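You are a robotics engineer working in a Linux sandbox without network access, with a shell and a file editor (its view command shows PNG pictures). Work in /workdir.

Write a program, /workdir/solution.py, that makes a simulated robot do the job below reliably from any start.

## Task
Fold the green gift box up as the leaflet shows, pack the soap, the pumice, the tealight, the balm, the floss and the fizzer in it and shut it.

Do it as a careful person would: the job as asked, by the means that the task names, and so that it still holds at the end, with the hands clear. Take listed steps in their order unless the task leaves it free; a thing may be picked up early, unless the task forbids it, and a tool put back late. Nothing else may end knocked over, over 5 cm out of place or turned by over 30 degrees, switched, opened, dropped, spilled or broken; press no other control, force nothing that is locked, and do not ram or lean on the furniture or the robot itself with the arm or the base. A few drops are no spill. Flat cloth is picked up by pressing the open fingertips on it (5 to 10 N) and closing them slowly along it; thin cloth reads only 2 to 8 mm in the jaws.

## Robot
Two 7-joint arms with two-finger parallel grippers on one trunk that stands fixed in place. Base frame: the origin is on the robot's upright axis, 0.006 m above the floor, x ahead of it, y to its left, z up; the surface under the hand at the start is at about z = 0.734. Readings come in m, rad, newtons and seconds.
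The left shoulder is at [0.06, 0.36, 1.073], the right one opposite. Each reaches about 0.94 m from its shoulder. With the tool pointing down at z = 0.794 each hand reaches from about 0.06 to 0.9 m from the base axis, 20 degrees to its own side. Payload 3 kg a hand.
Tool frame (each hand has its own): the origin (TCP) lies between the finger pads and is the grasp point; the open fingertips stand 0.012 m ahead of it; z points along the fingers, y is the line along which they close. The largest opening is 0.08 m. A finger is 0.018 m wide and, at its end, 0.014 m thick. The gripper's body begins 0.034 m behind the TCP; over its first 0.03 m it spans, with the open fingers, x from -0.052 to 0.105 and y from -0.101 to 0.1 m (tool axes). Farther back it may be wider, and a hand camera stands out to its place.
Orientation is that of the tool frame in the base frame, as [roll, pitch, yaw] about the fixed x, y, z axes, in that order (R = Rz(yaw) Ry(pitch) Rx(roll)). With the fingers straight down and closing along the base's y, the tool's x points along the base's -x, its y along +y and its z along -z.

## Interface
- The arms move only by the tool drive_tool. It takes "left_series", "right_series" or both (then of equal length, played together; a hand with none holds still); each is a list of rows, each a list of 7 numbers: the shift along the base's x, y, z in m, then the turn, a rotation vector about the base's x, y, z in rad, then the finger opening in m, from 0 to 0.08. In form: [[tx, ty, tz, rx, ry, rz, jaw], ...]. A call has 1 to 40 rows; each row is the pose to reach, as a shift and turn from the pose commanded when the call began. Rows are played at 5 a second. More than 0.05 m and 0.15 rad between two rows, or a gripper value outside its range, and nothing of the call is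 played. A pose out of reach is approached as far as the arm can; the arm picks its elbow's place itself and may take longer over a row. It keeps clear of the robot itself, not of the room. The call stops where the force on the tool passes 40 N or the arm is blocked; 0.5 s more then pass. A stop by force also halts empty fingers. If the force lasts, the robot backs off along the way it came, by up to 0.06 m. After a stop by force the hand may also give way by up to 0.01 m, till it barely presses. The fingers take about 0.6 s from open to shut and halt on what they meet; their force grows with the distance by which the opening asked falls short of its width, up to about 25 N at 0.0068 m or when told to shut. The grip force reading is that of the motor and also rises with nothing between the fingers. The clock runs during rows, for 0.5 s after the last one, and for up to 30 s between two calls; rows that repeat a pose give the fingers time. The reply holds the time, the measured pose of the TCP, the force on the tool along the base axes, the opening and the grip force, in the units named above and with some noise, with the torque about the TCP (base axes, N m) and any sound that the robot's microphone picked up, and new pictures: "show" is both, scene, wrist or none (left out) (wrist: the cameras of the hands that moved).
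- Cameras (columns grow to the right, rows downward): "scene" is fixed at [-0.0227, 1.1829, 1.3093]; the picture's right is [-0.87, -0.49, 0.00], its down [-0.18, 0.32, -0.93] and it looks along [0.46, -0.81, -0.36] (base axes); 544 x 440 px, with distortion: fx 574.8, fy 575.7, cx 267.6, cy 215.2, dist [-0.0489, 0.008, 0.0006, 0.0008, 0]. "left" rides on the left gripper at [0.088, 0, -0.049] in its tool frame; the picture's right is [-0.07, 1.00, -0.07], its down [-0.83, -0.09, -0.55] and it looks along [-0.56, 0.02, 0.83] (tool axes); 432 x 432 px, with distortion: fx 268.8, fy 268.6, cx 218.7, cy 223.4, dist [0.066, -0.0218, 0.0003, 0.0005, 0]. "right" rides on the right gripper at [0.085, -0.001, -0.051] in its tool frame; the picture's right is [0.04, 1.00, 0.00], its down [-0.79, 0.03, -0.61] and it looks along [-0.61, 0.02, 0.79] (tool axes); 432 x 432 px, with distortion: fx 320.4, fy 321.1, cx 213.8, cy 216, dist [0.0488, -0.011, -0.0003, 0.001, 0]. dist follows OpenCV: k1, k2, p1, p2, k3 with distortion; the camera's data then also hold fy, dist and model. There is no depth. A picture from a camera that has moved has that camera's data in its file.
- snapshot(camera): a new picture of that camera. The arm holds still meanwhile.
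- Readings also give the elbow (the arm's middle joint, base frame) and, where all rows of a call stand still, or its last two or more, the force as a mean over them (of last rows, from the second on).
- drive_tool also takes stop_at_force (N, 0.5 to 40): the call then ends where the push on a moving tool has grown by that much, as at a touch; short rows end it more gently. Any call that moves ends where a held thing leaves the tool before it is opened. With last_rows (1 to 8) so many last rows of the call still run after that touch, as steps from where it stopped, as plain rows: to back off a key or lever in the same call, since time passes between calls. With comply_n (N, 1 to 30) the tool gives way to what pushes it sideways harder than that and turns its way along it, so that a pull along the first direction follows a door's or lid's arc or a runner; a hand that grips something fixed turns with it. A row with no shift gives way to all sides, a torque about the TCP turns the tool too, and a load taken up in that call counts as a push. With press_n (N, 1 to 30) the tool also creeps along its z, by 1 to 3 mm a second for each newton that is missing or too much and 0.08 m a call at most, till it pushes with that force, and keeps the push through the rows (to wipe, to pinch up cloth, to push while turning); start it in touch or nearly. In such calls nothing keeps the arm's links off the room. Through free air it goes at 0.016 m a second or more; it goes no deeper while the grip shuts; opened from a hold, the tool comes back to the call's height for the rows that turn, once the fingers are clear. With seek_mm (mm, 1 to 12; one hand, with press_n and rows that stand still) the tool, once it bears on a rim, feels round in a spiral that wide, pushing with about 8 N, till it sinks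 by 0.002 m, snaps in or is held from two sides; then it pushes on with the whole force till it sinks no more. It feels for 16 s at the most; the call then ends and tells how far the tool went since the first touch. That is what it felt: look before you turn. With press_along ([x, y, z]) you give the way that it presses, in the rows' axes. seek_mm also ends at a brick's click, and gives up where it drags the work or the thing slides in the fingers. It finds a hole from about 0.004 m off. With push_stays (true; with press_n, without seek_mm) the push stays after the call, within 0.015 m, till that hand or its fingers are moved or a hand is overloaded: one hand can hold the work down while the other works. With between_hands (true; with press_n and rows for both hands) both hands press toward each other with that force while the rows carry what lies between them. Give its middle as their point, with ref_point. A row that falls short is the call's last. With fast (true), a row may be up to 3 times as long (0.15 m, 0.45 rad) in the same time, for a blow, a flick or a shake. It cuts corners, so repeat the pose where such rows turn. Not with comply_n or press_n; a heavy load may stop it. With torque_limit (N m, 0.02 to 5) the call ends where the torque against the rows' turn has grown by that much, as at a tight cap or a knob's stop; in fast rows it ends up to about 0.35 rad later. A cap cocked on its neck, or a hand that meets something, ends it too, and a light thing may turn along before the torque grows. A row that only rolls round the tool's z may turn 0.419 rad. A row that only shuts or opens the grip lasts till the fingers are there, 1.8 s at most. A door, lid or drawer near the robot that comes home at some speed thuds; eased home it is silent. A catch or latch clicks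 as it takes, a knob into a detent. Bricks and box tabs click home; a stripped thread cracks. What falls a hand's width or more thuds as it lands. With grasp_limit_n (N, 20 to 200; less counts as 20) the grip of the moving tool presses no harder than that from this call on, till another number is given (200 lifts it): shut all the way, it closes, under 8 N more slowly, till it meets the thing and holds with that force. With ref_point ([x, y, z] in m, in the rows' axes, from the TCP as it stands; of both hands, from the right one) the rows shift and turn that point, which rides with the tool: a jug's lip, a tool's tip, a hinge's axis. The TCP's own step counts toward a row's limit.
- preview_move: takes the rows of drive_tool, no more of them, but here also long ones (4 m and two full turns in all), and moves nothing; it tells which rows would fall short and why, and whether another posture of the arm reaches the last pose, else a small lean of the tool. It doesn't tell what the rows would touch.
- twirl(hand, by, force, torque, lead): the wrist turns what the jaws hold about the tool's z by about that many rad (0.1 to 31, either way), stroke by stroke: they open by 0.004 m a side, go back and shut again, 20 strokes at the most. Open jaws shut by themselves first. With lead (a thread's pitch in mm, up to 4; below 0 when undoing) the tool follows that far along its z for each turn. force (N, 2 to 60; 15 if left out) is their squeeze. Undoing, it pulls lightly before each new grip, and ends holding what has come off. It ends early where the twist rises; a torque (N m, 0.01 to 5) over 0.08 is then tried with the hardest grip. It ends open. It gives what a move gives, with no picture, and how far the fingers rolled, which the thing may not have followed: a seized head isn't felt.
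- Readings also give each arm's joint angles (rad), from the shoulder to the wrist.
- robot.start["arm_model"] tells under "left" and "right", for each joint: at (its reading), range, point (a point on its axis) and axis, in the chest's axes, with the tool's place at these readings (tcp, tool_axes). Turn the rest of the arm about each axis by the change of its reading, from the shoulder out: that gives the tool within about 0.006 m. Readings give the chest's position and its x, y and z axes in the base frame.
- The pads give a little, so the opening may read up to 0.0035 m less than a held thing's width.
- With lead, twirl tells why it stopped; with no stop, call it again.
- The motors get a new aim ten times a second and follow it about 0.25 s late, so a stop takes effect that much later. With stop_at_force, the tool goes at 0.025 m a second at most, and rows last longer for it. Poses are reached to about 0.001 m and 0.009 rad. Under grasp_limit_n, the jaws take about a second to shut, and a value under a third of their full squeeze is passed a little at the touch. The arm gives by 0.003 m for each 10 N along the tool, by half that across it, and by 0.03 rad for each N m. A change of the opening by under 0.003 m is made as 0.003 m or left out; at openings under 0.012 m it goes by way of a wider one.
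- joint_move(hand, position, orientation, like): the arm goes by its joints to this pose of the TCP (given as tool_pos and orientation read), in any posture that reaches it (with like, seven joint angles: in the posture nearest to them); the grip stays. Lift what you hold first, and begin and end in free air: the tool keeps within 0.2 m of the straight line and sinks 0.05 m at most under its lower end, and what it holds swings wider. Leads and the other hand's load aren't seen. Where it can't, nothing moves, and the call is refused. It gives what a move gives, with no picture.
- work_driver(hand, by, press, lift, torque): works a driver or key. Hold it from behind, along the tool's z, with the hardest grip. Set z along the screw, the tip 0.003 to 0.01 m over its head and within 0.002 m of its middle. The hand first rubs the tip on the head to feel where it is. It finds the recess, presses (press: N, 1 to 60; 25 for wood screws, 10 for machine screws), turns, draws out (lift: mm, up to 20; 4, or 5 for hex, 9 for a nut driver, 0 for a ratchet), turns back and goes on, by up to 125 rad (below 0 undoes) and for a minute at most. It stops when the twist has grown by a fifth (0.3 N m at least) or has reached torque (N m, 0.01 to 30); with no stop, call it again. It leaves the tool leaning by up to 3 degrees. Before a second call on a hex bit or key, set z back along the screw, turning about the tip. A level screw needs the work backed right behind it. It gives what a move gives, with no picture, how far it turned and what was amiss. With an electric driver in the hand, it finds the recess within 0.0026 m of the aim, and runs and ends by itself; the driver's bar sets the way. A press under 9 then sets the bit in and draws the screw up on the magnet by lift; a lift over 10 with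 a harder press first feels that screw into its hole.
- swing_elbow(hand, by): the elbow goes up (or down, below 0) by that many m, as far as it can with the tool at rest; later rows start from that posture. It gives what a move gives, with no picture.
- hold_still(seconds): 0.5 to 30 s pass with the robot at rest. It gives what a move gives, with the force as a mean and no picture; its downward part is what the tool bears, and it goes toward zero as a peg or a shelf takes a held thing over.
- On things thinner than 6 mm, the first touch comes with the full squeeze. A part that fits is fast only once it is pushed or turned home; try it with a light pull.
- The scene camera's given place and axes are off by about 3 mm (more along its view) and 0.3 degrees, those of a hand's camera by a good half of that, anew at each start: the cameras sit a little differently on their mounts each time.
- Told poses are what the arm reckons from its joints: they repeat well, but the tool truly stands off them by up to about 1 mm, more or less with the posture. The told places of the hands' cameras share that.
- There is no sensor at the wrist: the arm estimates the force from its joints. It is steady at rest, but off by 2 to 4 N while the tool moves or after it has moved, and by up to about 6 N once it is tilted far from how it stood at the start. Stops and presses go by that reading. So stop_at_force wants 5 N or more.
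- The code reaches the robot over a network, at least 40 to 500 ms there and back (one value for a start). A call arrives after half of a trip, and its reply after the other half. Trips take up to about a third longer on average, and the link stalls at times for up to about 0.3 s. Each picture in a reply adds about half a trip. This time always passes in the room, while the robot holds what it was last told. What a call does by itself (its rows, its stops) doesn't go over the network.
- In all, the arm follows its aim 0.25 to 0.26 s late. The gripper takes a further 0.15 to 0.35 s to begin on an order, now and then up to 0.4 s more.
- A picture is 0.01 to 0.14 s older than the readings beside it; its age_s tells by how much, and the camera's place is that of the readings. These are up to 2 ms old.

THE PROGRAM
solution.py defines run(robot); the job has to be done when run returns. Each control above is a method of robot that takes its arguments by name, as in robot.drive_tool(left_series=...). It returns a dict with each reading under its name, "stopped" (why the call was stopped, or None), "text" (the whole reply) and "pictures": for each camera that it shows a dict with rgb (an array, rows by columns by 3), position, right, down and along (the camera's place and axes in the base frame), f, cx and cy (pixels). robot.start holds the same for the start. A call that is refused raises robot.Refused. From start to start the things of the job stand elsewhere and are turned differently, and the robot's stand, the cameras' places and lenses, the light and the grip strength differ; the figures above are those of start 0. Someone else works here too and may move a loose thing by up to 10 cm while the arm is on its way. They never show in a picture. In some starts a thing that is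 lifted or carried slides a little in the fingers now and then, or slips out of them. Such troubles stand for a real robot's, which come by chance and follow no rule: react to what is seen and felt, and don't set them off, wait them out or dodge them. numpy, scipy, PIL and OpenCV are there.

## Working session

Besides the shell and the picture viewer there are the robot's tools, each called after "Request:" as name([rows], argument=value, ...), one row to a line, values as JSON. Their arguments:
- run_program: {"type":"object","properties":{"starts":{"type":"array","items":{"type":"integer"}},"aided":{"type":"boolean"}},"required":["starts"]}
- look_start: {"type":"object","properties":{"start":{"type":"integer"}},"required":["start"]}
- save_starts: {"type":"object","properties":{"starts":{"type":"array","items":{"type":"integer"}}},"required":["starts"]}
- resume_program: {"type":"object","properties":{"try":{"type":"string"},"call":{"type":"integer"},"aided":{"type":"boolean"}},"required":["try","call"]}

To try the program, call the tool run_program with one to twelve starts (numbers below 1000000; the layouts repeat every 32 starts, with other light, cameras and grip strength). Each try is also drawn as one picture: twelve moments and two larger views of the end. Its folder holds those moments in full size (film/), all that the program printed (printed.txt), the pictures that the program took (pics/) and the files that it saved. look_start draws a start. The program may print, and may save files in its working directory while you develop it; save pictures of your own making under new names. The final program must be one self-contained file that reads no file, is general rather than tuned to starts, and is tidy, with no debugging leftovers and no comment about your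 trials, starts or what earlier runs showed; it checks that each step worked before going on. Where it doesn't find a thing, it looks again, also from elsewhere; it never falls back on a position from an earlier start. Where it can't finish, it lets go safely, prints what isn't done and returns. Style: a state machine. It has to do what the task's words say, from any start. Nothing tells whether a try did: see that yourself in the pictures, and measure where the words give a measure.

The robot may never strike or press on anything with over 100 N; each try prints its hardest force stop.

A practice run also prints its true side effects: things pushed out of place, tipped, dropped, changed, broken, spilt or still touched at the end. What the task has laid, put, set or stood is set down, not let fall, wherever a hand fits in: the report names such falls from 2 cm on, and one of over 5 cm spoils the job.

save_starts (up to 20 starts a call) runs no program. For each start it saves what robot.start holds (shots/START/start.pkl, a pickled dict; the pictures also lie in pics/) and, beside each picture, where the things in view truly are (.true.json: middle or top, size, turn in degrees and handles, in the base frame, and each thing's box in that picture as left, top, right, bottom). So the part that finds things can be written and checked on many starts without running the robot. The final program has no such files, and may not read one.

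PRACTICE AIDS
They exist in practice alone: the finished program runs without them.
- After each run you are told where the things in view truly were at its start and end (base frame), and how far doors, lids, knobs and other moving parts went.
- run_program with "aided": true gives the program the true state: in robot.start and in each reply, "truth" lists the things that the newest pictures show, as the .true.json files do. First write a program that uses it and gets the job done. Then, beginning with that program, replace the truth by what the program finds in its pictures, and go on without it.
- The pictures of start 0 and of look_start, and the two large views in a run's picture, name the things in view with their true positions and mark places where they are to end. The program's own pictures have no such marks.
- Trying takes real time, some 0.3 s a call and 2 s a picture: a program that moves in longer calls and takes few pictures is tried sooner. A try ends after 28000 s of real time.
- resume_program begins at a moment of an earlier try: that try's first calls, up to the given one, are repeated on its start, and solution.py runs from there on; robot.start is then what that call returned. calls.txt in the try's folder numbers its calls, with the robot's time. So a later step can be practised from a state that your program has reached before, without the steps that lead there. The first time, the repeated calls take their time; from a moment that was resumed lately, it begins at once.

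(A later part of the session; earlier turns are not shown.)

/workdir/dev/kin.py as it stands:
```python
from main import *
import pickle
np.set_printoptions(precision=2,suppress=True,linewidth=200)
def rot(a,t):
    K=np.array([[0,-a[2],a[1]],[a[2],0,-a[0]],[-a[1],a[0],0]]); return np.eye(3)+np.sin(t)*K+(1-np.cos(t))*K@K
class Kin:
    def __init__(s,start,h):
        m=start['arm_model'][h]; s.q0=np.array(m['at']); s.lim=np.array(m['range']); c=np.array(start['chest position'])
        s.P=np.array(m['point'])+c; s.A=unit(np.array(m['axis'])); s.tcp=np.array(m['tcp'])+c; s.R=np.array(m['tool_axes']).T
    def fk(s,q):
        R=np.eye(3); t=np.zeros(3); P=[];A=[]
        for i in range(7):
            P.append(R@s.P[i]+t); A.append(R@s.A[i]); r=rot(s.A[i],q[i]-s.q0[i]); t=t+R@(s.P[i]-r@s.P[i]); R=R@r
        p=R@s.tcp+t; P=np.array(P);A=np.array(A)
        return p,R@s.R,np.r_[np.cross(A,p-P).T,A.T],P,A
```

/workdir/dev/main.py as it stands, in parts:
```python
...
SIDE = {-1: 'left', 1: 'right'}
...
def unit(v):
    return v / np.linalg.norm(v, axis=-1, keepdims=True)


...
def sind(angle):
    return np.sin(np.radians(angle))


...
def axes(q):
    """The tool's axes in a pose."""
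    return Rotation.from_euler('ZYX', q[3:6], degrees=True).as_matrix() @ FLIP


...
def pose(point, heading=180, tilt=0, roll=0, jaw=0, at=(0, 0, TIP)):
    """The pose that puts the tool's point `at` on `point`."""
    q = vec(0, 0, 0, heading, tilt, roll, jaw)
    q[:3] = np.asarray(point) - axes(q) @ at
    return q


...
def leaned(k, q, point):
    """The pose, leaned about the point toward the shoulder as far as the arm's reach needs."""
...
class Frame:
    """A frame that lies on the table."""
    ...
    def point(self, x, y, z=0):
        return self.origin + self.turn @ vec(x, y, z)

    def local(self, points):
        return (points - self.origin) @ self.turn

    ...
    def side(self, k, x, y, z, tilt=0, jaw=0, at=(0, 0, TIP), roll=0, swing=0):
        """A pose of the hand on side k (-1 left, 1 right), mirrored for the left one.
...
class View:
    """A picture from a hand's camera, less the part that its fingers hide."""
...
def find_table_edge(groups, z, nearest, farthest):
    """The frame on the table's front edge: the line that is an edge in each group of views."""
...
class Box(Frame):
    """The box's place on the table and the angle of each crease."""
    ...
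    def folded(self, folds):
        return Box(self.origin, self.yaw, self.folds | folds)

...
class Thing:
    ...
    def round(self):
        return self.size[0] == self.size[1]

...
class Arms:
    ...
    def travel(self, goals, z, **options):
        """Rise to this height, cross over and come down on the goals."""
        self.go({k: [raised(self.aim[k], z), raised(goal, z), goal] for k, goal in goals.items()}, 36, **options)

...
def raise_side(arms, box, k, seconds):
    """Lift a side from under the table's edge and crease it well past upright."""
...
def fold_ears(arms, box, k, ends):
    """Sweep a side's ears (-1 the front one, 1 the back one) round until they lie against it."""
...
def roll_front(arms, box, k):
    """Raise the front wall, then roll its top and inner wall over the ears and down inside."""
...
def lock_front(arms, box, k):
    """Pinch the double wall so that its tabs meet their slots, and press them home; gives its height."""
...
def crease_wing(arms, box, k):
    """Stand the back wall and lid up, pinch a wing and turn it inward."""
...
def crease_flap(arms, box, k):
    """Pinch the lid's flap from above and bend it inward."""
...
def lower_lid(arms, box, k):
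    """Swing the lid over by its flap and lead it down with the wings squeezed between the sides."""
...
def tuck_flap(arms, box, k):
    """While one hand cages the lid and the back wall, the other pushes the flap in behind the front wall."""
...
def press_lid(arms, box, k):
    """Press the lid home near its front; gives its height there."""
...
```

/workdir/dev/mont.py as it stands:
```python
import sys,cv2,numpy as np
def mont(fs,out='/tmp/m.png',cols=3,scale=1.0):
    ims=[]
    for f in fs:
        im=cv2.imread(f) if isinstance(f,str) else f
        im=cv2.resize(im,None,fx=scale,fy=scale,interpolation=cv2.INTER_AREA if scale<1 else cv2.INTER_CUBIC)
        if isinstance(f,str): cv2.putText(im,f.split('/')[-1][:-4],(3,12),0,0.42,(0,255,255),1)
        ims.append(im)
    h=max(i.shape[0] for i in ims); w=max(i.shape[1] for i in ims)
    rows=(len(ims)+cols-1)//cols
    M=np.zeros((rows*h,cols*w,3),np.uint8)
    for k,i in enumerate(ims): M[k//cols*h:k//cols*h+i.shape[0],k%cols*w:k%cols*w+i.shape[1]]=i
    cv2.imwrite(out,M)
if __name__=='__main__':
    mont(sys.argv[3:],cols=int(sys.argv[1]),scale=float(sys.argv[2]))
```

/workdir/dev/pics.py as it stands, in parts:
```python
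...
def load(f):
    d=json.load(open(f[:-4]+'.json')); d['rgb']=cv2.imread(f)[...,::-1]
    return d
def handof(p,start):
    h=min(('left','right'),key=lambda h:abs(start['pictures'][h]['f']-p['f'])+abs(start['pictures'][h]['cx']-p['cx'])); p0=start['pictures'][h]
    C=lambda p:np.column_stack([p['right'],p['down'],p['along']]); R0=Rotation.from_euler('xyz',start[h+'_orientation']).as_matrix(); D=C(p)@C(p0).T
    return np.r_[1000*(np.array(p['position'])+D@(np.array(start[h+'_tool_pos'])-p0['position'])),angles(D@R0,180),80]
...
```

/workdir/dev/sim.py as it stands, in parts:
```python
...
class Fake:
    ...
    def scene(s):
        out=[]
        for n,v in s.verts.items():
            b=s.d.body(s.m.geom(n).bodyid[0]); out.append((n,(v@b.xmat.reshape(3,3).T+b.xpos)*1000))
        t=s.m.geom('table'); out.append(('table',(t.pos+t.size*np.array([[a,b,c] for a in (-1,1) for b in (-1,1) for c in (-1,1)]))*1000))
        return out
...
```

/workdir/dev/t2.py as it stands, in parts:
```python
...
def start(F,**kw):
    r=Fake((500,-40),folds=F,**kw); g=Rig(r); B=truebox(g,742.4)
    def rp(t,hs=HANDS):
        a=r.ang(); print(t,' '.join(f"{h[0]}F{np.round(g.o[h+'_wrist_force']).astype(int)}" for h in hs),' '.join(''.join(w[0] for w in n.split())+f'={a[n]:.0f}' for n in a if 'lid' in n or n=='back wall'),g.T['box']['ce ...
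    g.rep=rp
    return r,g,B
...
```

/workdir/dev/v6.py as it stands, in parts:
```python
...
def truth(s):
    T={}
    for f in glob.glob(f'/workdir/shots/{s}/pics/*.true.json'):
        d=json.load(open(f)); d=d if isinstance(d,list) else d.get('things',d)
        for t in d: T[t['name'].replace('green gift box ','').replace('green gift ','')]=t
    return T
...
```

```bash
cd /workdir/dev && cat >> kin.py <<'E'
    def solve(s,q,pose,like=None):
        q=q.copy(); p1=pose[:3]/1000; R1=axes(pose)
        for it in range(300 if like is not None else 60):
            p,R,J,_,_=s.fk(q); e=np.r_[p1-p,Rotation.from_matrix(R1@R.T).as_rotvec()]
            if like is None and np.linalg.norm(e)<3e-4: break
            free=np.ones(7)
            for _ in range(3):
                Jf=J*free; dq=Jf.T@np.linalg.solve(Jf@Jf.T+1e-5*np.eye(6),e)
                bad=((q<=s.lim[:,0]+1e-6)&(dq<0))|((q>=s.lim[:,1]-1e-6)&(dq>0))
                if not bad.any(): break
                free[bad]=0
            if like is not None: n=np.linalg.svd(J)[2][-1]; dq=dq+0.3*n*(n@(like-q))
            if np.linalg.norm(dq)<1e-4: break
            q=np.clip(q+dq*min(1,0.15/np.abs(dq).max()),*s.lim.T)
        return q,np.linalg.norm(e)
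    def balls(s,q):
        p,R,J,P,A=s.fk(q); z=R[:,2]; w7=p-0.207*z; t=np.linspace(0,1,7)[:,None]
        return np.r_[P[3]+t*(P[4]-P[3]),[(P[4]+w7)/2,w7-0.02*z,w7+0.04*z,w7+0.09*z]]
ST=pickle.load(open('/workdir/shots/2/start.pkl','rb')); KIN={k:Kin(ST,h) for k,h in SIDE.items()}
class Air(Arms):
    def __init__(s,aim,like):
        s.aim=dict(aim); s.sounds=''; s.q={k:KIN[k].solve(np.radians(like),aim[k],np.radians(like))[0] for k in SIDE}; s.log=[]
    def measured(s,k): return s.aim[k]
    def play(s,rows,options):
        for r in rows:
            e=0; dq=0
            if all(np.allclose(r[k][:6],s.aim[k][:6]) for k in r): s.aim.update(r); continue
            for k in r: q,ek=KIN[k].solve(s.q[k],r[k]); e=max(e,ek); dq=max(dq,np.abs(q-s.q[k]).max()); s.q[k]=q
            s.aim.update(r); a,b=(KIN[k].balls(s.q[k]) for k in SIDE); D=1000*np.linalg.norm(a[:,None]-b,axis=2)
            s.log.append((np.degrees([s.q[-1],s.q[1]]),e,np.degrees(dq),min(D[:8].min(),D[:,:8].min()),D[8:,8:].min()))
def hover(b):
    f=Frame(b.point(0,50),b.yaw); return {k:leaned(k,f.side(k,110,0,195,0,80),f.origin) for k in SIDE}
def all_strokes():
    o=dict(back=33,flap=56)
    return [('side L',25,{},lambda a,b:raise_side(a,b,-1,0)),('ears R',108,{},lambda a,b:fold_ears(a,b,1,[-1,1])),('roll',108,{},lambda a,b:roll_front(a,b,-1)),('lock',108,{},lambda a,b:lock_front(a,b,-1)),
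      ('wing',108,{},lambda a,b:crease_wing(a,b,1)),('flap',108,dict(back=44),lambda a,b:crease_flap(a,b,-1)),('shut',108,o,lambda a,b:(lower_lid(a,b,1),tuck_flap(a,b,1),press_lid(a,b,1)))]
def report(a):
    Q=np.array([l[0] for l in a.log]); lim=np.degrees(KIN[1].lim); m=np.minimum(Q-lim[:,0],lim[:,1]-Q).min((0,1)); r=np.array([l[1:] for l in a.log])
    return f"lim q{m.argmin()+1}:{m.min():3.0f} q6>{Q[...,5].min():3.0f} dq{r[:,1].max():3.0f} arm{r[:,2].min():4.0f} ax{r[:,3].min():4.0f}"+(' SHORT' if r[:,0].max()>2e-3 else '      ')
E
cat > k2.py <<'E'
from kin import *
likes=[[15,0,10,140,0,42,-60],[-20,20,55,135,20,45,-75],[-35,40,75,135,40,55,-90]]
for ex in (310,394,520):
  b=Box((ex+108,0,742),-90); print('edge',ex,*[np.degrees(Air(hover(b),l).q[1]).round().astype(int) for l in likes])
  for name,depth,folds,f in all_strokes():
    b=Box((ex+depth,0,742),-90).folded(folds); out=[]
    for like in likes:
        a=Air(hover(b),like); f(a,b); a.travel(hover(b),852); out.append(report(a))
    print(f'{name:7}',' |'.join(out))
E
time python k2.py
```

```text
edge 310 [ 18  -1  13 140   0  41 -59] [-22  -2  54 140   3  41 -60] [-47  -6  79 140   9  42 -65]
side L  lim q4:  7 q6> -3 dq 19 arm 194 ax 162       |lim q6:  0 q6>-33 dq 31 arm 139 ax 162 SHORT |lim q4:  0 q6>-33 dq 27 arm 223 ax 162      
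ears R  lim q4:  7 q6> -5 dq 19 arm 157 ax 141       |lim q4:  5 q6> -8 dq 12 arm 167 ax 141       |lim q4:  4 q6> -8 dq 22 arm 170 ax 141      
roll    lim q6:  0 q6>-33 dq 18 arm 110 ax 176 SHORT |lim q6:  0 q6>-33 dq 12 arm 118 ax 176 SHORT |lim q6:  0 q6>-33 dq 28 arm 113 ax 176 SHORT
lock    lim q4: 17 q6> -4 dq 10 arm 213 ax 178       |lim q4: 16 q6> -5 dq 21 arm 233 ax 178       |lim q4: 16 q6> -4 dq 21 arm 238 ax 178      
wing    lim q6:  5 q6>-28 dq 39 arm 175 ax 173       |lim q6:  7 q6>-26 dq 40 arm 175 ax 173       |lim q6:  6 q6>-27 dq 41 arm 176 ax 173      
flap    lim q6: 17 q6>-16 dq  9 arm 232 ax 213       |lim q6: 11 q6>-22 dq 33 arm 238 ax 213       |lim q4: 18 q6> -0 dq 22 arm 241 ax 212      
shut    lim q4:  0 q6>-33 dq 76 arm 129 ax 123 SHORT |lim q7:  0 q6> -4 dq 69 arm 192 ax 169       |lim q7:  0 q6> -5 dq 64 arm 192 ax 169      
edge 394 [ 16  10  11 125  -3  45 -61] [-14  13  42 125 -12  46 -54] [-22  15  50 125 -16  46 -52]
side L  lim q4: 18 q6>  6 dq 14 arm 198 ax 162       |lim q4: 17 q6> -4 dq 14 arm 213 ax 162       |lim q6:  7 q6>-26 dq 21 arm 213 ax 162      
ears R  lim q4: 16 q6>  2 dq  7 arm 167 ax 141       |lim q4: 16 q6>  1 dq  8 arm 178 ax 141       |lim q4: 16 q6>  2 dq  9 arm 181 ax 141      
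roll    lim q4: 17 q6> -1 dq 34 arm 182 ax 176       |lim q6:  0 q6>-33 dq 17 arm 110 ax 176 SHORT |lim q6:  6 q6>-27 dq 25 arm 197 ax 176      
lock    lim q4: 28 q6>  4 dq  6 arm 218 ax 178       |lim q4: 28 q6>  5 dq  9 arm 232 ax 178       |lim q4: 28 q6>  6 dq  9 arm 235 ax 178      
wing    lim q6: 12 q6>-21 dq 14 arm 178 ax 173       |lim q6: 12 q6>-21 dq 16 arm 184 ax 173       |lim q6: 11 q6>-22 dq 17 arm 187 ax 173      
flap    lim q6: 24 q6> -9 dq  8 arm 230 ax 213       |lim q6: 27 q6> -6 dq 18 arm 240 ax 213       |lim q4: 30 q6> -3 dq 18 arm 242 ax 213      
shut    lim q6:  1 q6>-32 dq 47 arm 182 ax 169       |lim q6:  4 q6>-29 dq 64 arm 182 ax 169       |lim q5:  0 q6>-33 dq 50 arm 126 ax 137 SHORT
edge 520 [ 15  28   8  98  -4  54 -65] [ -4  31  30  98 -18  56 -57] [ -9  33  36  98 -22  57 -55]
side L  lim q4: 33 q6>  9 dq 10 arm 197 ax 162       |lim q4: 28 q6> -0 dq  6 arm 210 ax 162       |lim q4: 28 q6> -0 dq  6 arm 213 ax 162      
ears R  lim q4: 37 q6> 14 dq  7 arm 169 ax 141       |lim q4: 37 q6> 15 dq  7 arm 176 ax 141       |lim q4: 38 q6> 16 dq  7 arm 178 ax 141      
roll    lim q4: 32 q6>  3 dq 14 arm 176 ax 176       |lim q4: 25 q6> -7 dq 13 arm 185 ax 176       |lim q4: 24 q6> -7 dq 12 arm 187 ax 176      
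lock    lim q4: 50 q6> 18 dq  6 arm 218 ax 178       |lim q4: 50 q6> 19 dq  6 arm 228 ax 178       |lim q4: 50 q6> 20 dq  6 arm 230 ax 178      
wing    lim q6: 24 q6> -9 dq 10 arm 183 ax 173       |lim q6: 24 q6> -9 dq 10 arm 192 ax 173       |lim q6: 25 q6> -8 dq 12 arm 195 ax 173      
flap    lim q4: 23 q6>  7 dq 18 arm 224 ax 213 SHORT |lim q4: 23 q6> 11 dq 18 arm 232 ax 213 SHORT |lim q4: 22 q6> 12 dq 21 arm 232 ax 213 SHORT
shut    lim q2:  0 q6>-24 dq 81 arm  18 ax  24 SHORT |lim q2:  0 q6>-22 dq 81 arm  21 ax  24 SHORT |lim q2:  0 q6>-22 dq 81 arm  21 ax  24 SHORT
real	0m10.198s
user	0m10.342s
sys	0m0.048s
```

```bash
cd /workdir/dev && cat v6.py | head -40; cat v7.py | head -30; cat v5.py | head -30
```

```text
from main import *
import json,glob
np.set_printoptions(precision=0,suppress=True,linewidth=200)
SH={1:vec(60,-360),-1:vec(60,360)}
def truth(s):
    T={}
    for f in glob.glob(f'/workdir/shots/{s}/pics/*.true.json'):
        d=json.load(open(f)); d=d if isinstance(d,list) else d.get('things',d)
        for t in d: T[t['name'].replace('green gift box ','').replace('green gift ','')]=t
    return T
if __name__=='__main__':
  for s in range(32):
    T=truth(s); o=f'{s}'
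    if 'box' in T:
        B=Frame(np.array(T['box']['centre'])*1000,T['box']['yaw']); y=25
        o+=f' {B.origin[:2]} {B.yaw:.0f}'
        if abs(wrap(B.yaw+90))>90: B=Frame(B.origin,B.yaw+180); y=-25
        o+=f' clamp {[round(np.linalg.norm(B.point(k*145,y)[:2]-SH[k])) for k in (-1,1)]}'
    for n in KINDS:
        if n in T:
            p=np.array(T[n]['centre'][:2])*1000; k=1 if p[1]<0 else -1; d=np.linalg.norm(p-SH[k])
            if d>740: o+=f' {n} {p} d{d:.0f} a{wrap(T[n]["yaw"]-np.degrees(np.arctan2(*(p-SH[k])[::-1])),180):.0f}'
        else: o+=f' -{n[:2]}'
    o+=' | '+' '.join(f"{n[:4]}{np.array(t['centre'][:2])*1000}" for n,t in T.items() if n not in KINDS and 'now' not in t and n!='box' and 'centre' in t and 'goal' not in n)
    print(o)
from pics import *; from v6 import truth; from mont import mont
ims=[]
for s in (1,3,4,5,6,7,8,9,10,11,14,15):
    fs=[f for f in sorted(glob.glob(f'/workdir/runs/044_start{s}/pics/*t.png')) if '000_' not in f][:8]
    V=[View(load(f)) for f in fs]; z=truth(s)['box']['centre'][2]*1000-1.5
    xs,ys=np.arange(1150,250,-4.),np.arange(760,-760,-4.); X,Y=np.meshgrid(xs,ys,indexing='ij'); P=np.dstack([X,Y,X*0+z]); best=np.full(X.shape,1e9); im=np.zeros(X.shape+(3,),np.uint8)
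    for v in V:
        a,k=v.plan(v.rgb,xs,ys,z); px=v.project(P); r=np.linalg.norm(px-216,axis=2)+(px[...,1]>300)*500; ok=k&(r<best); best[ok]=r[ok]; im[ok]=a[ok]
    im=im[...,::-1].copy(); cv2.putText(im,str(s),(3,14),0,.5,(0,255,255)); ims.append(im)
mont(ims)
from pics import *
ER={n:[] for n in KINDS}
for f in sorted(glob.glob('/workdir/runs/044_*/data.pkl')):
    D=pickle.load(open(f,'rb')); T=D['T']; z=T['box']['centre'][2]*1000-1.5; t0=time.time()
    V=[View(p,handof(p,D['start'])) for p in D['survey']]; E=find_table_edge([V[:2]+V[6:],V[2:6]],z); B=find_blank(V,z)
    ok=lambda P:(E.local(P)[...,1]>0)&(E.local(P)[...,1]<520)
    F=find_things([Patch(v,v.eye+v.axes[:,2]*(z-v.eye[2])/v.axes[2,2],300) for v in V],ok); out=''
    for n in KINDS:
        p=np.array(T[n]['centre'])*1000; pic,_,q=D['close'][n]; v=View(pic,q)
        g=find_things([Patch(v,F[n].place,130)],ok)[n].snapped([v]); e=((g.place-p)@rz(q[3]))[:2]
        ER[n].append([*e,0 if g.round else wrap(g.yaw-T[n]['yaw'],180),*(g.size-np.array(T[n]['size'])*1000)])
        out+=f' {n[:3]} {F[n].score:.2f} {g.score:.2f} {e}'
    print(f.split('/')[3][9:],E.origin[0],round(E.yaw,1),round(B.support(V),2),out,round(time.time()-t0))
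for n in ER: print(n,np.mean(ER[n],0),np.std(ER[n],0))
```

```bash
cd /workdir/dev && cat > v8.py <<'E'
from pics import *; from v6 import truth
R={}
for s in range(32):
    st=pickle.load(open(f'../shots/{s}/start.pkl','rb')); T=truth(s); z=T['box']['centre'][2]*1000-1.5
    V=[View(st['pictures'][h],handof(st['pictures'][h],st)) for h in ('left','right')]
    v=View(st['pictures']['scene'],pose((2000,-3000,2000))); E=find_table_edge([V+[v]],z,200,T['box']['centre'][0]*1000-100)
    R[s]=(E.origin[0],round(E.yaw+90),round(T['box']['centre'][0]*1000-E.origin[0]))
print('; '.join(f'{s}:{a:.0f},{b},{c}' for s,(a,b,c) in sorted(R.items(),key=lambda t:t[1])))
E
python v8.py
```

```text
17:238,-1,330; 13:274,12,258; 9:284,-1,186; 20:302,-12,226; 29:302,-11,304; 8:306,10,293; 23:328,0,266; 21:330,4,196; 1:344,-4,230; 12:344,6,220; 18:345,-1,149; 10:348,-9,219; 15:348,-3,136; 31:350,3,196; 7:352,5,216; 26:369,-5,239; 6:375,1,181; 2:392,-2,174; 14:399,-8,259; 25:406,3,210; 4:410,7,216; 19:418,-1,146; 22:420,-2,129; 16:426,3,178; 24:430,0,172; 11:430,4,196; 3:432,-6,133; 27:432,6,137; 28:452,-6,140; 0:452,4,154; 30:486,6,180; 5:496,4,126
```

```bash
cd /workdir/dev && cat > v8.py <<'E'
from pics import *; from v6 import truth
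for f in sorted(glob.glob('/workdir/runs/044_*/data.pkl')):
    D=pickle.load(open(f,'rb')); T=D['T']; z=T['box']['centre'][2]*1000-1.5
    V=[View(p,handof(p,D['start'])) for p in D['survey']]; E=find_table_edge([V[:2]+V[6:],V[2:6]],z,200,660)
    print(f.split('/')[3][9:],E.origin[0],round(E.yaw+90,1),E.local(np.array(T['box']['centre'])*1000)[:2],end='; ')
print(sorted((round(truth(s)['box']['centre'][0]*1000),s) for s in range(32)))
E
python v8.py
```

```text
1 468.0 6.0 [ 12. 105.]; 10 414.0 -2.0 [188. 160.]; 11 501.0 8.8 [ 17. 125.]; 14 511.5 2.6 [-22. 148.]; 15 352.5 -3.0 [ 59. 135.]; 4 409.5 7.2 [ -1. 217.]; 6 373.5 0.6 [ 52. 182.]; 7 361.5 5.0 [  6. 207.]; 9 331.5 3.4 [-109.  145.]; [(470, 9), (484, 15), (494, 18), (526, 21), (527, 20), (533, 13), (546, 31), (549, 22), (556, 6), (564, 12), (565, 2), (565, 3), (565, 19), (567, 10), (568, 7), (569, 17), (569, 27), (574, 1), (592, 28), (595, 23), (599, 8), (602, 24), (604, 16), (605, 0), (605, 29), (608, 26), (617, 25), (622, 5), (625, 4), (627, 11), (658, 14), (666, 30)]
```

```bash
cd /workdir/dev && cat >> kin.py <<'E'
class Rec(Arms):
    def __init__(s,aim): s.aim=dict(aim); s.sounds=''; s.rows=[dict(aim)]; s.tags=['']
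    def measured(s,k): return s.aim[k]
    def play(s,rows,options):
        import sys; f=sys._getframe(2)
        for r in rows:
            same=all(np.allclose(r[k][:6],s.aim[k][:6]) for k in r); s.aim.update(r)
            if not same: s.rows.append(dict(s.aim)); s.tags.append(f'{f.f_code.co_name}:{f.f_lineno-f.f_code.co_firstlineno}')
def record(b,f):
    a=Rec(hover(b)); f(a,b); a.travel(hover(b),b.origin[2]+110); return a
def family(k,p,arcs,like=(15,0,10,140,0,42,-60)):
    K=KIN[k]; q0=K.solve(np.radians(like),p,np.radians(like))[0]; out=[]
    for arc in arcs:
        q=q0.copy(); last=np.array([-1,0,1,0,0,0,0.])
        for _ in range(int(abs(arc)/10)):
            n=np.linalg.svd(K.fk(q)[2])[2][-1]; n*=np.sign(n@last); last=n; q=K.solve(q+np.radians(10)*np.sign(arc)*n,p)[0]
        out.append(q)
    return out
def follow(k,rows,q):
    K=KIN[k]; Q=[];E=[]; last=None
    for r in rows:
        if r[k] is not last: q,e=K.solve(q,r[k]); last=r[k]
        Q.append(q);E.append(e)
    Q=np.array(Q); m=np.degrees(np.minimum(Q-K.lim[:,0],K.lim[:,1]-Q))
    return Q,np.array(E),m
def cell(Q,E,m): return f"{'X' if E.max()>2e-3 else ' '}{m.min(0).argmin()+1}:{m.min():2.0f}/{np.degrees(np.abs(np.diff(Q,axis=0))).max():2.0f}"
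E
cat > k3.py <<'E'
from kin import *
arcs=(-60,-30,0,30,60,90,120)
print(arcs)
S={s[0]:s for s in all_strokes()}
for name in ('side L','roll'):
  _,depth,folds,f=S[name]
  for ex in (320,360,400,460,520):
    for lat in (0,80,160):
      b=Box((ex+depth,-lat,742),-90).folded(folds); a=record(b,f)
      print(name,ex,f'{lat:3}',*[cell(*follow(-1,a.rows,q)) for q in family(-1,a.rows[0][-1],arcs)],'| hold',*[cell(*follow(1,a.rows,q)) for q in family(1,a.rows[0][1],(0,30))])
E
time python k3.py
```

```text
(-60, -30, 0, 30, 60, 90, 120)
side L 320   0 X1: 0/40  4: 7/22  4: 8/18  4: 9/15 X6: 0/27 X6: 0/23  4: 7/12 | hold  4:22/ 7  4:22/ 8
side L 320  80  4:16/22  4:16/21  4:16/20 X5: 0/20 X5: 0/25 X5: 0/32  6: 0/13 | hold  4:14/15  4:14/ 7
side L 320 160  4:26/20  4:25/23  6: 0/19  6: 3/10  6: 3/ 8  6: 0/19  4:28/15 | hold  4: 8/18  4: 9/13
side L 360   0  4:13/32  4:13/18  4:13/16  4:14/14  4:14/15 X6: 0/14 X6: 0/22 | hold  4:28/ 6  4:28/ 7
side L 360  80  4:21/18  4:21/18  4:21/18 X6: 0/22  6: 6/12  6: 8/ 7  6: 4/13 | hold  4:20/11  4:20/ 7
side L 360 160  4:30/17  4:29/21  6: 5/13  6: 9/ 8  6: 8/ 8  6: 3/22  2:30/12 | hold  4:15/14  4:15/ 9
side L 400   0  4:18/15  4:18/15  4:18/14  4:18/13 X6: 0/14  4:13/11  4:11/11 | hold  4:34/ 6  4:34/ 6
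side L 400  80  4:26/15  4:26/16  4:25/17  6:11/11  6:14/ 7  6:12/ 7  4:25/14 | hold  4:27/ 8  4:27/ 6
side L 400 160  4:34/15  4:33/19  6:13/10  6:15/ 7  6:14/ 7  6: 7/16  2:26/ 8 | hold  4:22/11  4:22/ 6
side L 460   0  4:26/11  4:26/11  4:26/12  4:23/10  4:18/ 7  4:20/ 6  4:24/ 5 | hold  4:44/ 5  4:44/ 5
side L 460  80  4:33/12  4:32/13  6:25/13  6:23/ 7  6:23/ 6  6:23/ 6  2:30/ 5 | hold  4:37/ 5  4:37/ 5
side L 460 160  4:41/12  6:36/15  6:23/ 8  6:23/ 7  6:23/ 7  6:33/ 7  2:19/ 5 | hold  4:33/ 7  4:33/ 5
side L 520   0  4:35/ 9  4:35/10  4:33/10  4:29/ 6  4:28/ 6  4:31/ 5  2:29/ 5 | hold  6:52/ 5  6:53/ 5
side L 520  80  4:41/ 9  4:40/11  6:34/ 9  6:31/ 6  6:32/ 6  4:38/ 6  2:20/ 5 | hold  4:49/ 4  4:49/ 5
side L 520 160  4:48/10  6:41/11  6:32/ 7  6:31/ 7  6:33/ 7  2:32/ 6  2:12/ 6 | hold  4:45/ 5  4:44/ 4
roll 320   0  4: 9/21  4: 9/31 X6: 0/19 X6: 0/12 X6: 0/11 X6: 0/13 X4: 0/32 | hold  4:36/ 4  4:36/ 5
roll 320  80  4:19/27 X5: 0/25 X5: 0/16 X5: 0/20 X6: 0/20 X6: 0/25  5:18/24 | hold  4:29/ 4  4:29/ 5
roll 320 160  5:25/34 X5: 0/19 X6: 0/17 X6: 0/10 X6: 0/17 X6: 0/33  2:21/10 | hold  4:25/ 4  4:25/ 5
roll 360   0  4:13/21  4:13/29  4:13/34 X6: 0/12 X6: 0/12  6: 0/19  6: 0/17 | hold  4:42/ 4  4:42/ 5
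roll 360  80  4:22/25  4:23/40 X5: 0/15 X6: 0/18 X6: 0/18 X6: 0/18  4:24/13 | hold  4:36/ 4  4:36/ 5
roll 360 160  5:33/29 X5: 0/27  6: 0/22  6: 2/14  6: 0/ 8  5:25/30  2:17/ 9 | hold  4:32/ 4  4:32/ 4
roll 400   0  4:17/20  4:17/24  4:18/33 X6: 0/12  4: 6/23  6: 6/12  4:19/19 | hold  4:50/ 4  4:50/ 4
roll 400  80  4:26/21  4:27/26 X6: 0/16  6: 6/22  6: 6/12  6: 1/11  2:21/ 9 | hold  4:43/ 4  4:43/ 4
roll 400 160  4:37/23 X5: 0/38  6: 5/22  6: 8/12  6: 5/ 8  6:26/21  2:14/ 7 | hold  4:39/ 4  4:39/ 4
roll 460   0  4:25/16  4:25/19  4:25/22  6:17/19  4:15/13  6:15/ 6  2:24/ 5 | hold  2:49/ 4  2:47/ 4
roll 460  80  4:32/16  4:33/21 X6: 0/30  6:16/15  6:15/ 8  6: 8/13  2:15/ 6 | hold  2:54/ 4  2:51/ 4
roll 460 160  4:42/17  6:30/26  6:15/16  6:16/10  6:15/ 8  2:31/15  2: 8/ 6 | hold  4:51/ 4  4:51/ 4
roll 520   0  4:33/13  4:33/15  4:32/14  4:25/14  4:26/ 9  4:30/ 6  2:14/ 5 | hold  2:41/ 4  2:38/ 4
roll 520  80  4:40/13  4:40/16  6:25/15  6:24/11  6:25/ 6  2:31/ 6  2: 7/ 6 | hold  2:46/ 4  2:44/ 4
roll 520 160  2:45/13  6:39/18  6:25/13  6:24/ 8  6:26/ 8  2:24/ 8  2: 0/ 7 | hold  2:50/ 4  2:47/ 4
real	0m15.996s
user	0m15.424s
sys	0m0.116s
```

```bash
cd /workdir && python -c "
import cv2,glob,sys
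sys.path.insert(0,'dev')
from mont import mont
f=sorted(glob.glob('runs/048_start2/film/*'))
print(f)
a=cv2.imread(sorted(glob.glob('runs/048_start2/pics/*scene.png'))[-1])[:300,170:]
mont([cv2.resize(a,None,fx=2,fy=2),cv2.imread(f[-1])],cols=2)
"
```

```text
['runs/048_start2/film/00_0s.png', 'runs/048_start2/film/01_12s.png', 'runs/048_start2/film/02_32s.png', 'runs/048_start2/film/03_44s.png', 'runs/048_start2/film/04_59s.png', 'runs/048_start2/film/05_72s.png', 'runs/048_start2/film/06_91s.png', 'runs/048_start2/film/07_101s.png', 'runs/048_start2/film/08_116s.png', 'runs/048_start2/film/09_137s.png', 'runs/048_start2/film/10_163s.png', 'runs/048_start2/film/11_172s.png']
```

View /tmp/m.png

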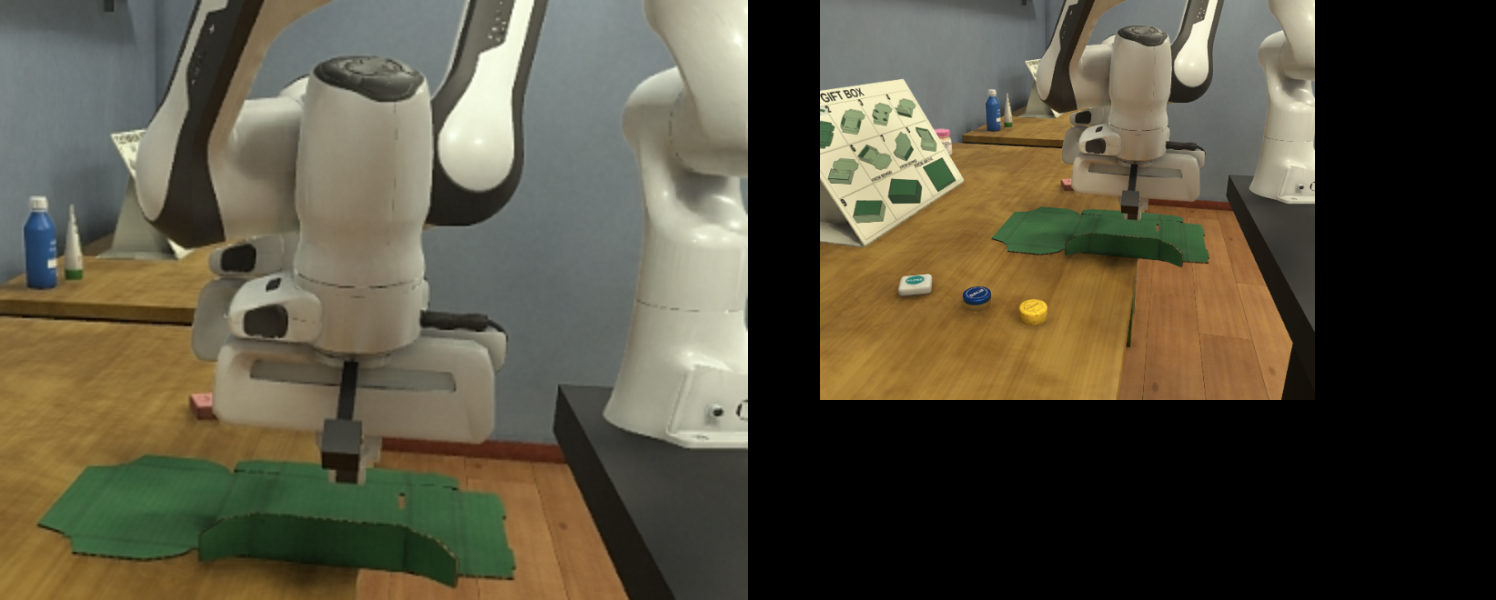

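```bash
cd /workdir/dev && cat >> kin.py <<'E'
RAD=np.array([60,55,55,32,30,30,50,50,50,45,45,45,45,45,30,30,30,30,30,30,20,20])
BN='elb f1 f2 bar1 bar2 bar3 w5 h1 h2 l6 top a1 a2 a3 hand hand hand hand hand grip cam cam'.split()
def spheres(k,q):
    p,R,J,P,A=KIN[k].fk(q); p=p*1000;P=P*1000; x,y,z=R.T; w7=p-207*z; f=A[4]*k; s=A[5]*k; W=P[4]; g=(x-k*y)/2**.5
    return np.array([P[3],W-330*f,W-250*f,W-190*f+55*s,W-130*f+85*s,W-70*f+95*s,W,W+40*s,W+80*s,(W+w7)/2,w7-40*z,w7,w7+40*z,w7+80*z]+[p-68*z+u*y for u in(-75,-38,0,38,75)]+[w7+82*z+60*g,p-52*z+88*x,p-75*z+55*x])
def clear(qa,qb):
    D=np.linalg.norm(spheres(-1,qa)[:,None]-spheres(1,qb),axis=2)-RAD[:,None]-RAD; i,j=np.unravel_index(D.argmin(),D.shape); return D.min(),BN[i],BN[j]
def sph(k,Q): return np.array([spheres(k,q) for q in Q])
def clears(A,B): return (np.linalg.norm(A[:,:,None]-B[:,None],axis=3)-RAD[:,None]-RAD).min((1,2))
def swivel(k,q):
    p,R,J,P,A=KIN[k].fk(q); u=unit(p-.207*R[:,2]-P[0]); e=P[3]-P[0]; out=unit(np.cross(u,(0,0,k))); return np.degrees(np.arctan2(e@out,e@np.cross(out,u)*k))
def swivelled(k,p,psi):
    K=KIN[k]; like=np.radians([15-1.2*psi,20+.5*abs(psi),np.clip(2*psi,-85,85),140,0,42,-60]); q=K.solve(like,p,like)[0]
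    for _ in range(80):
        n=np.linalg.svd(K.fk(q)[2])[2][-1]; a=swivel(k,q); d=(swivel(k,q+1e-3*n)-a)/1e-3
        if abs(a-psi)<.3: break
        q=K.solve(q+n*np.clip((psi-a)/d,-.15,.15),p)[0]
    return q
E
cat > k4.py <<'E'
from kin import *
r=np.radians
qr=r([20,31,17,137,15,6,-69])
for ql in ([10,25,19,148,105,19,-168],[-15,51,60,125,113,-32,-182],[10,43,35,115,143,-28,-203],[-1,40,46,119,138,-33,-200]): print(clear(r(ql),qr),round(swivel(-1,r(ql))),round(swivel(1,qr)))
S={s[0]:s for s in all_strokes()}; PS=(-15,0,15,30,45,60,75); print(PS)
for name in ('side L','roll'):
  _,depth,folds,f=S[name]
  for ex in (325,360,400,460,520):
    for lat in (0,100):
      b=Box((ex+depth,-lat,742),-90).folded(folds); a=record(b,f); H=follow(1,a.rows,swivelled(1,a.rows[0][1],35)); B=sph(1,H[0]); o=[]
      for psi in PS:
          L=follow(-1,a.rows,swivelled(-1,a.rows[0][-1],psi)); o.append(cell(*L)+f' c{clears(sph(-1,L[0]),B).min():3.0f}')
      print(name,ex,f'{lat:3}',*o,'| hold',cell(*H))
E
time python k4.py
```

```text
(np.float64(132.43558766710237), 'h1', 'h2') 0 7
(np.float64(28.201689965144567), 'w5', 'h2') 34 7
(np.float64(15.03513009315634), 'w5', 'h2') 17 7
(np.float64(33.99587328053536), 'w5', 'h2') 22 7
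(-15, 0, 15, 30, 45, 60, 75)
side L 325   0 X6: 0/25 c-13  4: 8/20 c 49 X1: 0/56 c 27 X1: 0/56 c 27  4:10/10 c 76  4: 8/ 7 c 76  2: 2/ 7 c 76 | hold  4:25/11
side L 325 100 X1: 0/17 c 98  4:19/21 c 75  6: 1/10 c 76  6: 0/26 c 76  4:21/13 c 76  2:18/ 8 c 76  2: 4/ 6 c 76 | hold  4:15/15
side L 360   0 X6: 0/14 c -3  4:13/17 c 57 X1: 0/94 c 76 X1: 0/91 c 76  4:14/ 9 c 76  4:13/ 6 c 76  2: 2/ 6 c 76 | hold  4:31/ 9
side L 360 100  4:23/15 c 75  4:23/18 c 76  6: 7/ 7 c 76  6: 2/18 c 76  4:24/13 c 76  2:18/ 7 c 76  2: 3/ 5 c 76 | hold  4:21/12
side L 400   0  4:10/11 c 76  4:18/14 c 69  1: 0/25 c 76  1: 0/11 c 76  4:18/ 6 c 76  2:17/ 5 c 76  2: 2/ 5 c 76 | hold  4:37/ 7
side L 400 100  4:27/13 c 69  4:27/16 c 76  6:14/ 7 c 76  6: 9/12 c 76  4:28/10 c 76  2:18/ 6 c 76  2: 3/ 5 c 76 | hold  4:28/ 8
side L 460   0  4:27/10 c 47  4:26/12 c 73  4:18/ 6 c 76  4:22/ 6 c 76  4:26/ 5 c 76  2:18/ 4 c 76  2: 2/ 4 c 76 | hold  2:44/ 5
side L 460 100  4:35/11 c 59  4:34/14 c 76  6:23/ 6 c 76  6:23/ 6 c 76  4:34/ 6 c 76  2:19/ 5 c 76  2: 2/ 5 c 76 | hold  4:39/ 5
side L 520   0  4:36/ 8 c 35  4:34/10 c 60  4:28/ 6 c 76  4:31/ 5 c 76  2:34/ 5 c 76  2:17/ 4 c 76  2: 1/ 4 c 76 | hold  2:40/ 4
side L 520 100  4:43/10 c 48  6:38/11 c 72  6:31/ 6 c 76  6:33/ 6 c 76  2:36/ 6 c 76  2:18/ 5 c 76  2: 2/ 5 c 76 | hold  2:42/ 4
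roll 325   0 X1: 0/99 c 39  4: 9/48 c 37 X4: 0/25 c 37 X4: 0/25 c 37  4:12/12 c 37  4: 8/ 7 c 37  2: 0/ 8 c 37 | hold  4:39/ 8
roll 325 100  4:21/18 c 37 X5: 0/16 c -9 X6: 0/17 c 37 X6: 0/17 c 37  5:22/14 c 37  2:14/ 8 c 37  2: 1/ 6 c 37 | hold  4:31/ 9
roll 360   0  4:12/14 c 22  4:13/33 c 37  6: 1/21 c 37  6: 0/17 c 37  4:16/12 c 37  4:12/ 7 c 37  2: 1/ 7 c 37 | hold  2:42/ 6
roll 360 100  4:24/19 c 37 X5: 0/15 c  3  6: 0/17 c 37  6: 0/17 c 37  4:27/15 c 37  2:14/ 8 c 37  2: 1/ 6 c 37 | hold  4:37/ 8
roll 400   0  4:17/16 c 24  4:18/25 c 37  4: 6/22 c 37  6: 5/ 9 c 37  4:19/13 c 37  2:14/ 6 c 37  2: 1/ 6 c 37 | hold  2:39/ 5
roll 400 100  4:28/19 c 37 X5: 0/23 c  8  6: 6/16 c 37  6: 3/ 7 c 37  2:29/16 c 37  2:15/ 7 c 37  2: 0/ 5 c 37 | hold  2:42/ 6
roll 460   0  4:25/15 c 24  4:25/20 c 37  4:15/17 c 37  6:17/ 8 c 37  4:24/11 c 37  2:16/ 5 c 37  2: 0/ 5 c 37 | hold  2:35/ 4
roll 460 100  4:35/17 c 37 X6: 0/33 c 18  6:16/13 c 37  6:14/ 7 c 37  6:24/17 c 37  2:17/ 6 c 37  2: 0/ 5 c 37 | hold  2:38/ 4
roll 520   0  4:33/13 c 22  4:32/15 c 37  4:25/14 c 37  4:26/ 8 c 37  4:31/ 6 c 37  2:17/ 5 c 37  2: 0/ 5 c 37 | hold  2:30/ 4
roll 520 100  4:42/15 c 35  6:29/15 c 35  6:24/12 c 35  6:24/ 7 c 35  6:28/ 7 c 35  2:19/ 6 c 35  2: 0/ 6 c 35 | hold  2:34/ 3
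real	0m15.016s
user	0m14.893s
sys	0m0.220s
```

```bash
cd /workdir/dev && cat > k5.py <<'E'
from kin import *
import sys
psi=float(sys.argv[1]); names=sys.argv[2:]
if not names:
  for x in (350,400,450,500,550,630): b=Box((x,0,742),-90); print(x,np.degrees(swivelled(1,hover(b)[1],psi)).round())
for name,depth,folds,f in all_strokes():
  if names and name not in names: continue
  for ex in (325,400,470,515):
    o=[]
    for yaw in (-9,0,9):
      b=Box((ex+depth,depth*sind(yaw),742),-90+yaw).folded(folds); a=record(b,f); R={k:follow(k,a.rows,swivelled(k,a.rows[0][k],psi)) for k in SIDE}; c=clears(*[sph(k,R[k][0]) for k in SIDE])
      o.append(' '.join(cell(*R[k])+(f'({a.tags[R[k][2].min(1).argmin()][-6:]})' if R[k][2].min()<3 else '') for k in SIDE)+f' c{c.min():3.0f}'+(f'({a.tags[c.argmin()][-6:]})' if c.min()<25 else ''))
    print(f'{name:6}',ex,' |'.join(o))
E
time python k5.py 55
```

```text
350 [-63.  55. 101. 145. -61.  67. -11.]
400 [-59.  54.  96. 138. -60.  67. -15.]
450 [-54.  53.  90. 130. -60.  68. -20.]
500 [-49.  53.  85. 121. -59.  69. -25.]
550 [-42.  54.  80. 112. -58.  70. -30.]
630 [-31.  57.  72.  94. -56.  73. -38.]
side L 325  4:12/ 6  4:25/ 7 c 76 | 4: 9/ 7  4:28/ 6 c 76 | 4: 6/10  4:32/ 5 c 76
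side L 400  4:22/ 4  2:32/ 5 c 76 | 4:18/ 5  2:31/ 5 c 76 | 4:15/ 8  2:30/ 5 c 76
side L 470  2:22/ 4  2:29/ 5 c 76 | 2:23/ 4  2:28/ 4 c 76 | 2:23/ 6  2:27/ 4 c 76
side L 515  2:21/ 4  2:27/ 5 c 76 | 2:23/ 4  2:26/ 4 c 76 | 2:24/ 5  2:25/ 4 c 76
ears R 325  2:34/ 4  4:11/ 7 c 50 | 2:35/ 4  4:14/ 6 c 50 | 4:36/ 5  4:18/ 5 c 50
ears R 400  2:31/ 3  4:21/ 6 c 50 | 2:32/ 3  4:24/ 5 c 50 | 2:33/ 3  2:25/ 6 c 50
ears R 470  2:28/ 3  2:25/ 6 c 50 | 2:29/ 3  2:23/ 6 c 50 | 2:30/ 3  2:22/ 6 c 50
ears R 515  2:26/ 3  2:23/ 6 c 50 | 2:27/ 3  2:21/ 7 c 50 | 2:28/ 3  2:18/ 7 c 50
roll   325  4:11/ 6  2:32/ 5 c 37 | 4: 9/ 8  2:30/ 5 c 37 | 4: 7/ 9  2:29/ 4 c 37
roll   400  4:20/ 5  2:28/ 4 c 37 | 4:18/ 7  2:27/ 4 c 37 | 4:17/ 8  2:26/ 4 c 37
roll   470  2:23/ 6  2:25/ 4 c 37 | 2:22/ 5  2:23/ 3 c 37 | 2:20/ 8  2:22/ 3 c 37
roll   515  2:22/ 6  2:22/ 4 c 37 | 2:24/ 5  2:20/ 4 c 37 | 2:22/ 7  2:19/ 4 c 34
lock   325  4:29/ 5  4:23/ 7 c 92 | 4:26/ 6  4:25/ 6 c 92 | 4:23/ 7  4:28/ 5 c 92
lock   400  2:34/ 5  4:33/ 5 c 92 | 2:35/ 5  4:35/ 5 c 92 | 4:34/ 5  2:36/ 5 c 92
lock   470  2:32/ 6  2:36/ 5 c 92 | 2:33/ 5  2:35/ 5 c 92 | 2:34/ 5  2:34/ 6 c 92
lock   515  2:31/ 7  2:34/ 5 c 92 | 2:32/ 6  2:34/ 6 c 92 | 2:32/ 5  2:33/ 7 c 92
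wing   325  4:28/ 6  7: 0/22(ing:20) c 53 | 4:26/ 6  7: 4/13 c 53 | 4:24/ 6  7:12/14 c 53
wing   400  2:35/ 6  7: 4/13 c 53 | 4:36/ 6  7:12/14 c 53 | 4:34/ 5  2:13/14 c 53
wing   470  2:34/ 7  7:11/14 c 53 | 2:34/ 6  2:13/14 c 53 | 2:35/ 5  2:12/13 c 53
wing   515  2:32/ 7  2:13/14 c 53 | 2:33/ 6  2:12/13 c 53 | 2:33/ 6  2:10/12 c 53
flap   325  2:31/10  4:24/ 6 c 91 | 2:32/ 9  4:26/ 6 c 91 | 2:34/ 8  4:29/ 5 c 91
flap   400  2:26/10  4:34/ 5 c 91 | 2:29/ 9  2:36/ 5 c 91 | 2:30/ 9  2:35/ 5 c 91
flap   470  2:19/12  2:35/ 4 c 91 | 2:23/ 9  2:34/ 5 c 91 | 2:26/ 9  2:33/ 6 c 91
flap   515 X2: 0/80(flap:9)  2:33/ 5 c 39 | 2:15/16  2:33/ 6 c 91 | 2:21/10  2:32/ 6 c 91
shut   325  7: 0/20(lid:22)  7: 0/15(lap:15) c 19(lap:15) | 7: 0/20(lid:22)  7: 6/13 c 28 | 7: 0/23(lid:22)  7:14/13 c 28
shut   400  7: 1/30(lid:22)  7: 9/12 c  9(lap:13) | 7: 0/18(lid:22)  7:17/12 c 20(lap:13) | 7: 0/20(lid:22)  2:25/12 c 28
shut   470  7: 5/28  7:18/11 c-10(lap:14) | 7: 0/25(lid:22)  2:21/12 c  7(lap:13) | 7: 0/16(lid:22) X2: 0/72(lid:23) c-82(lap:13)
shut   515  7: 8/20  2:20/11 c-27(lap:15) | 7: 3/25 X2:18/26 c-10(lap:14) | 7: 0/19(lid:21) X2: 0/61(lid:23) c-90(lap:13)
real	0m12.797s
user	0m12.909s
sys	0m0.084s
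```

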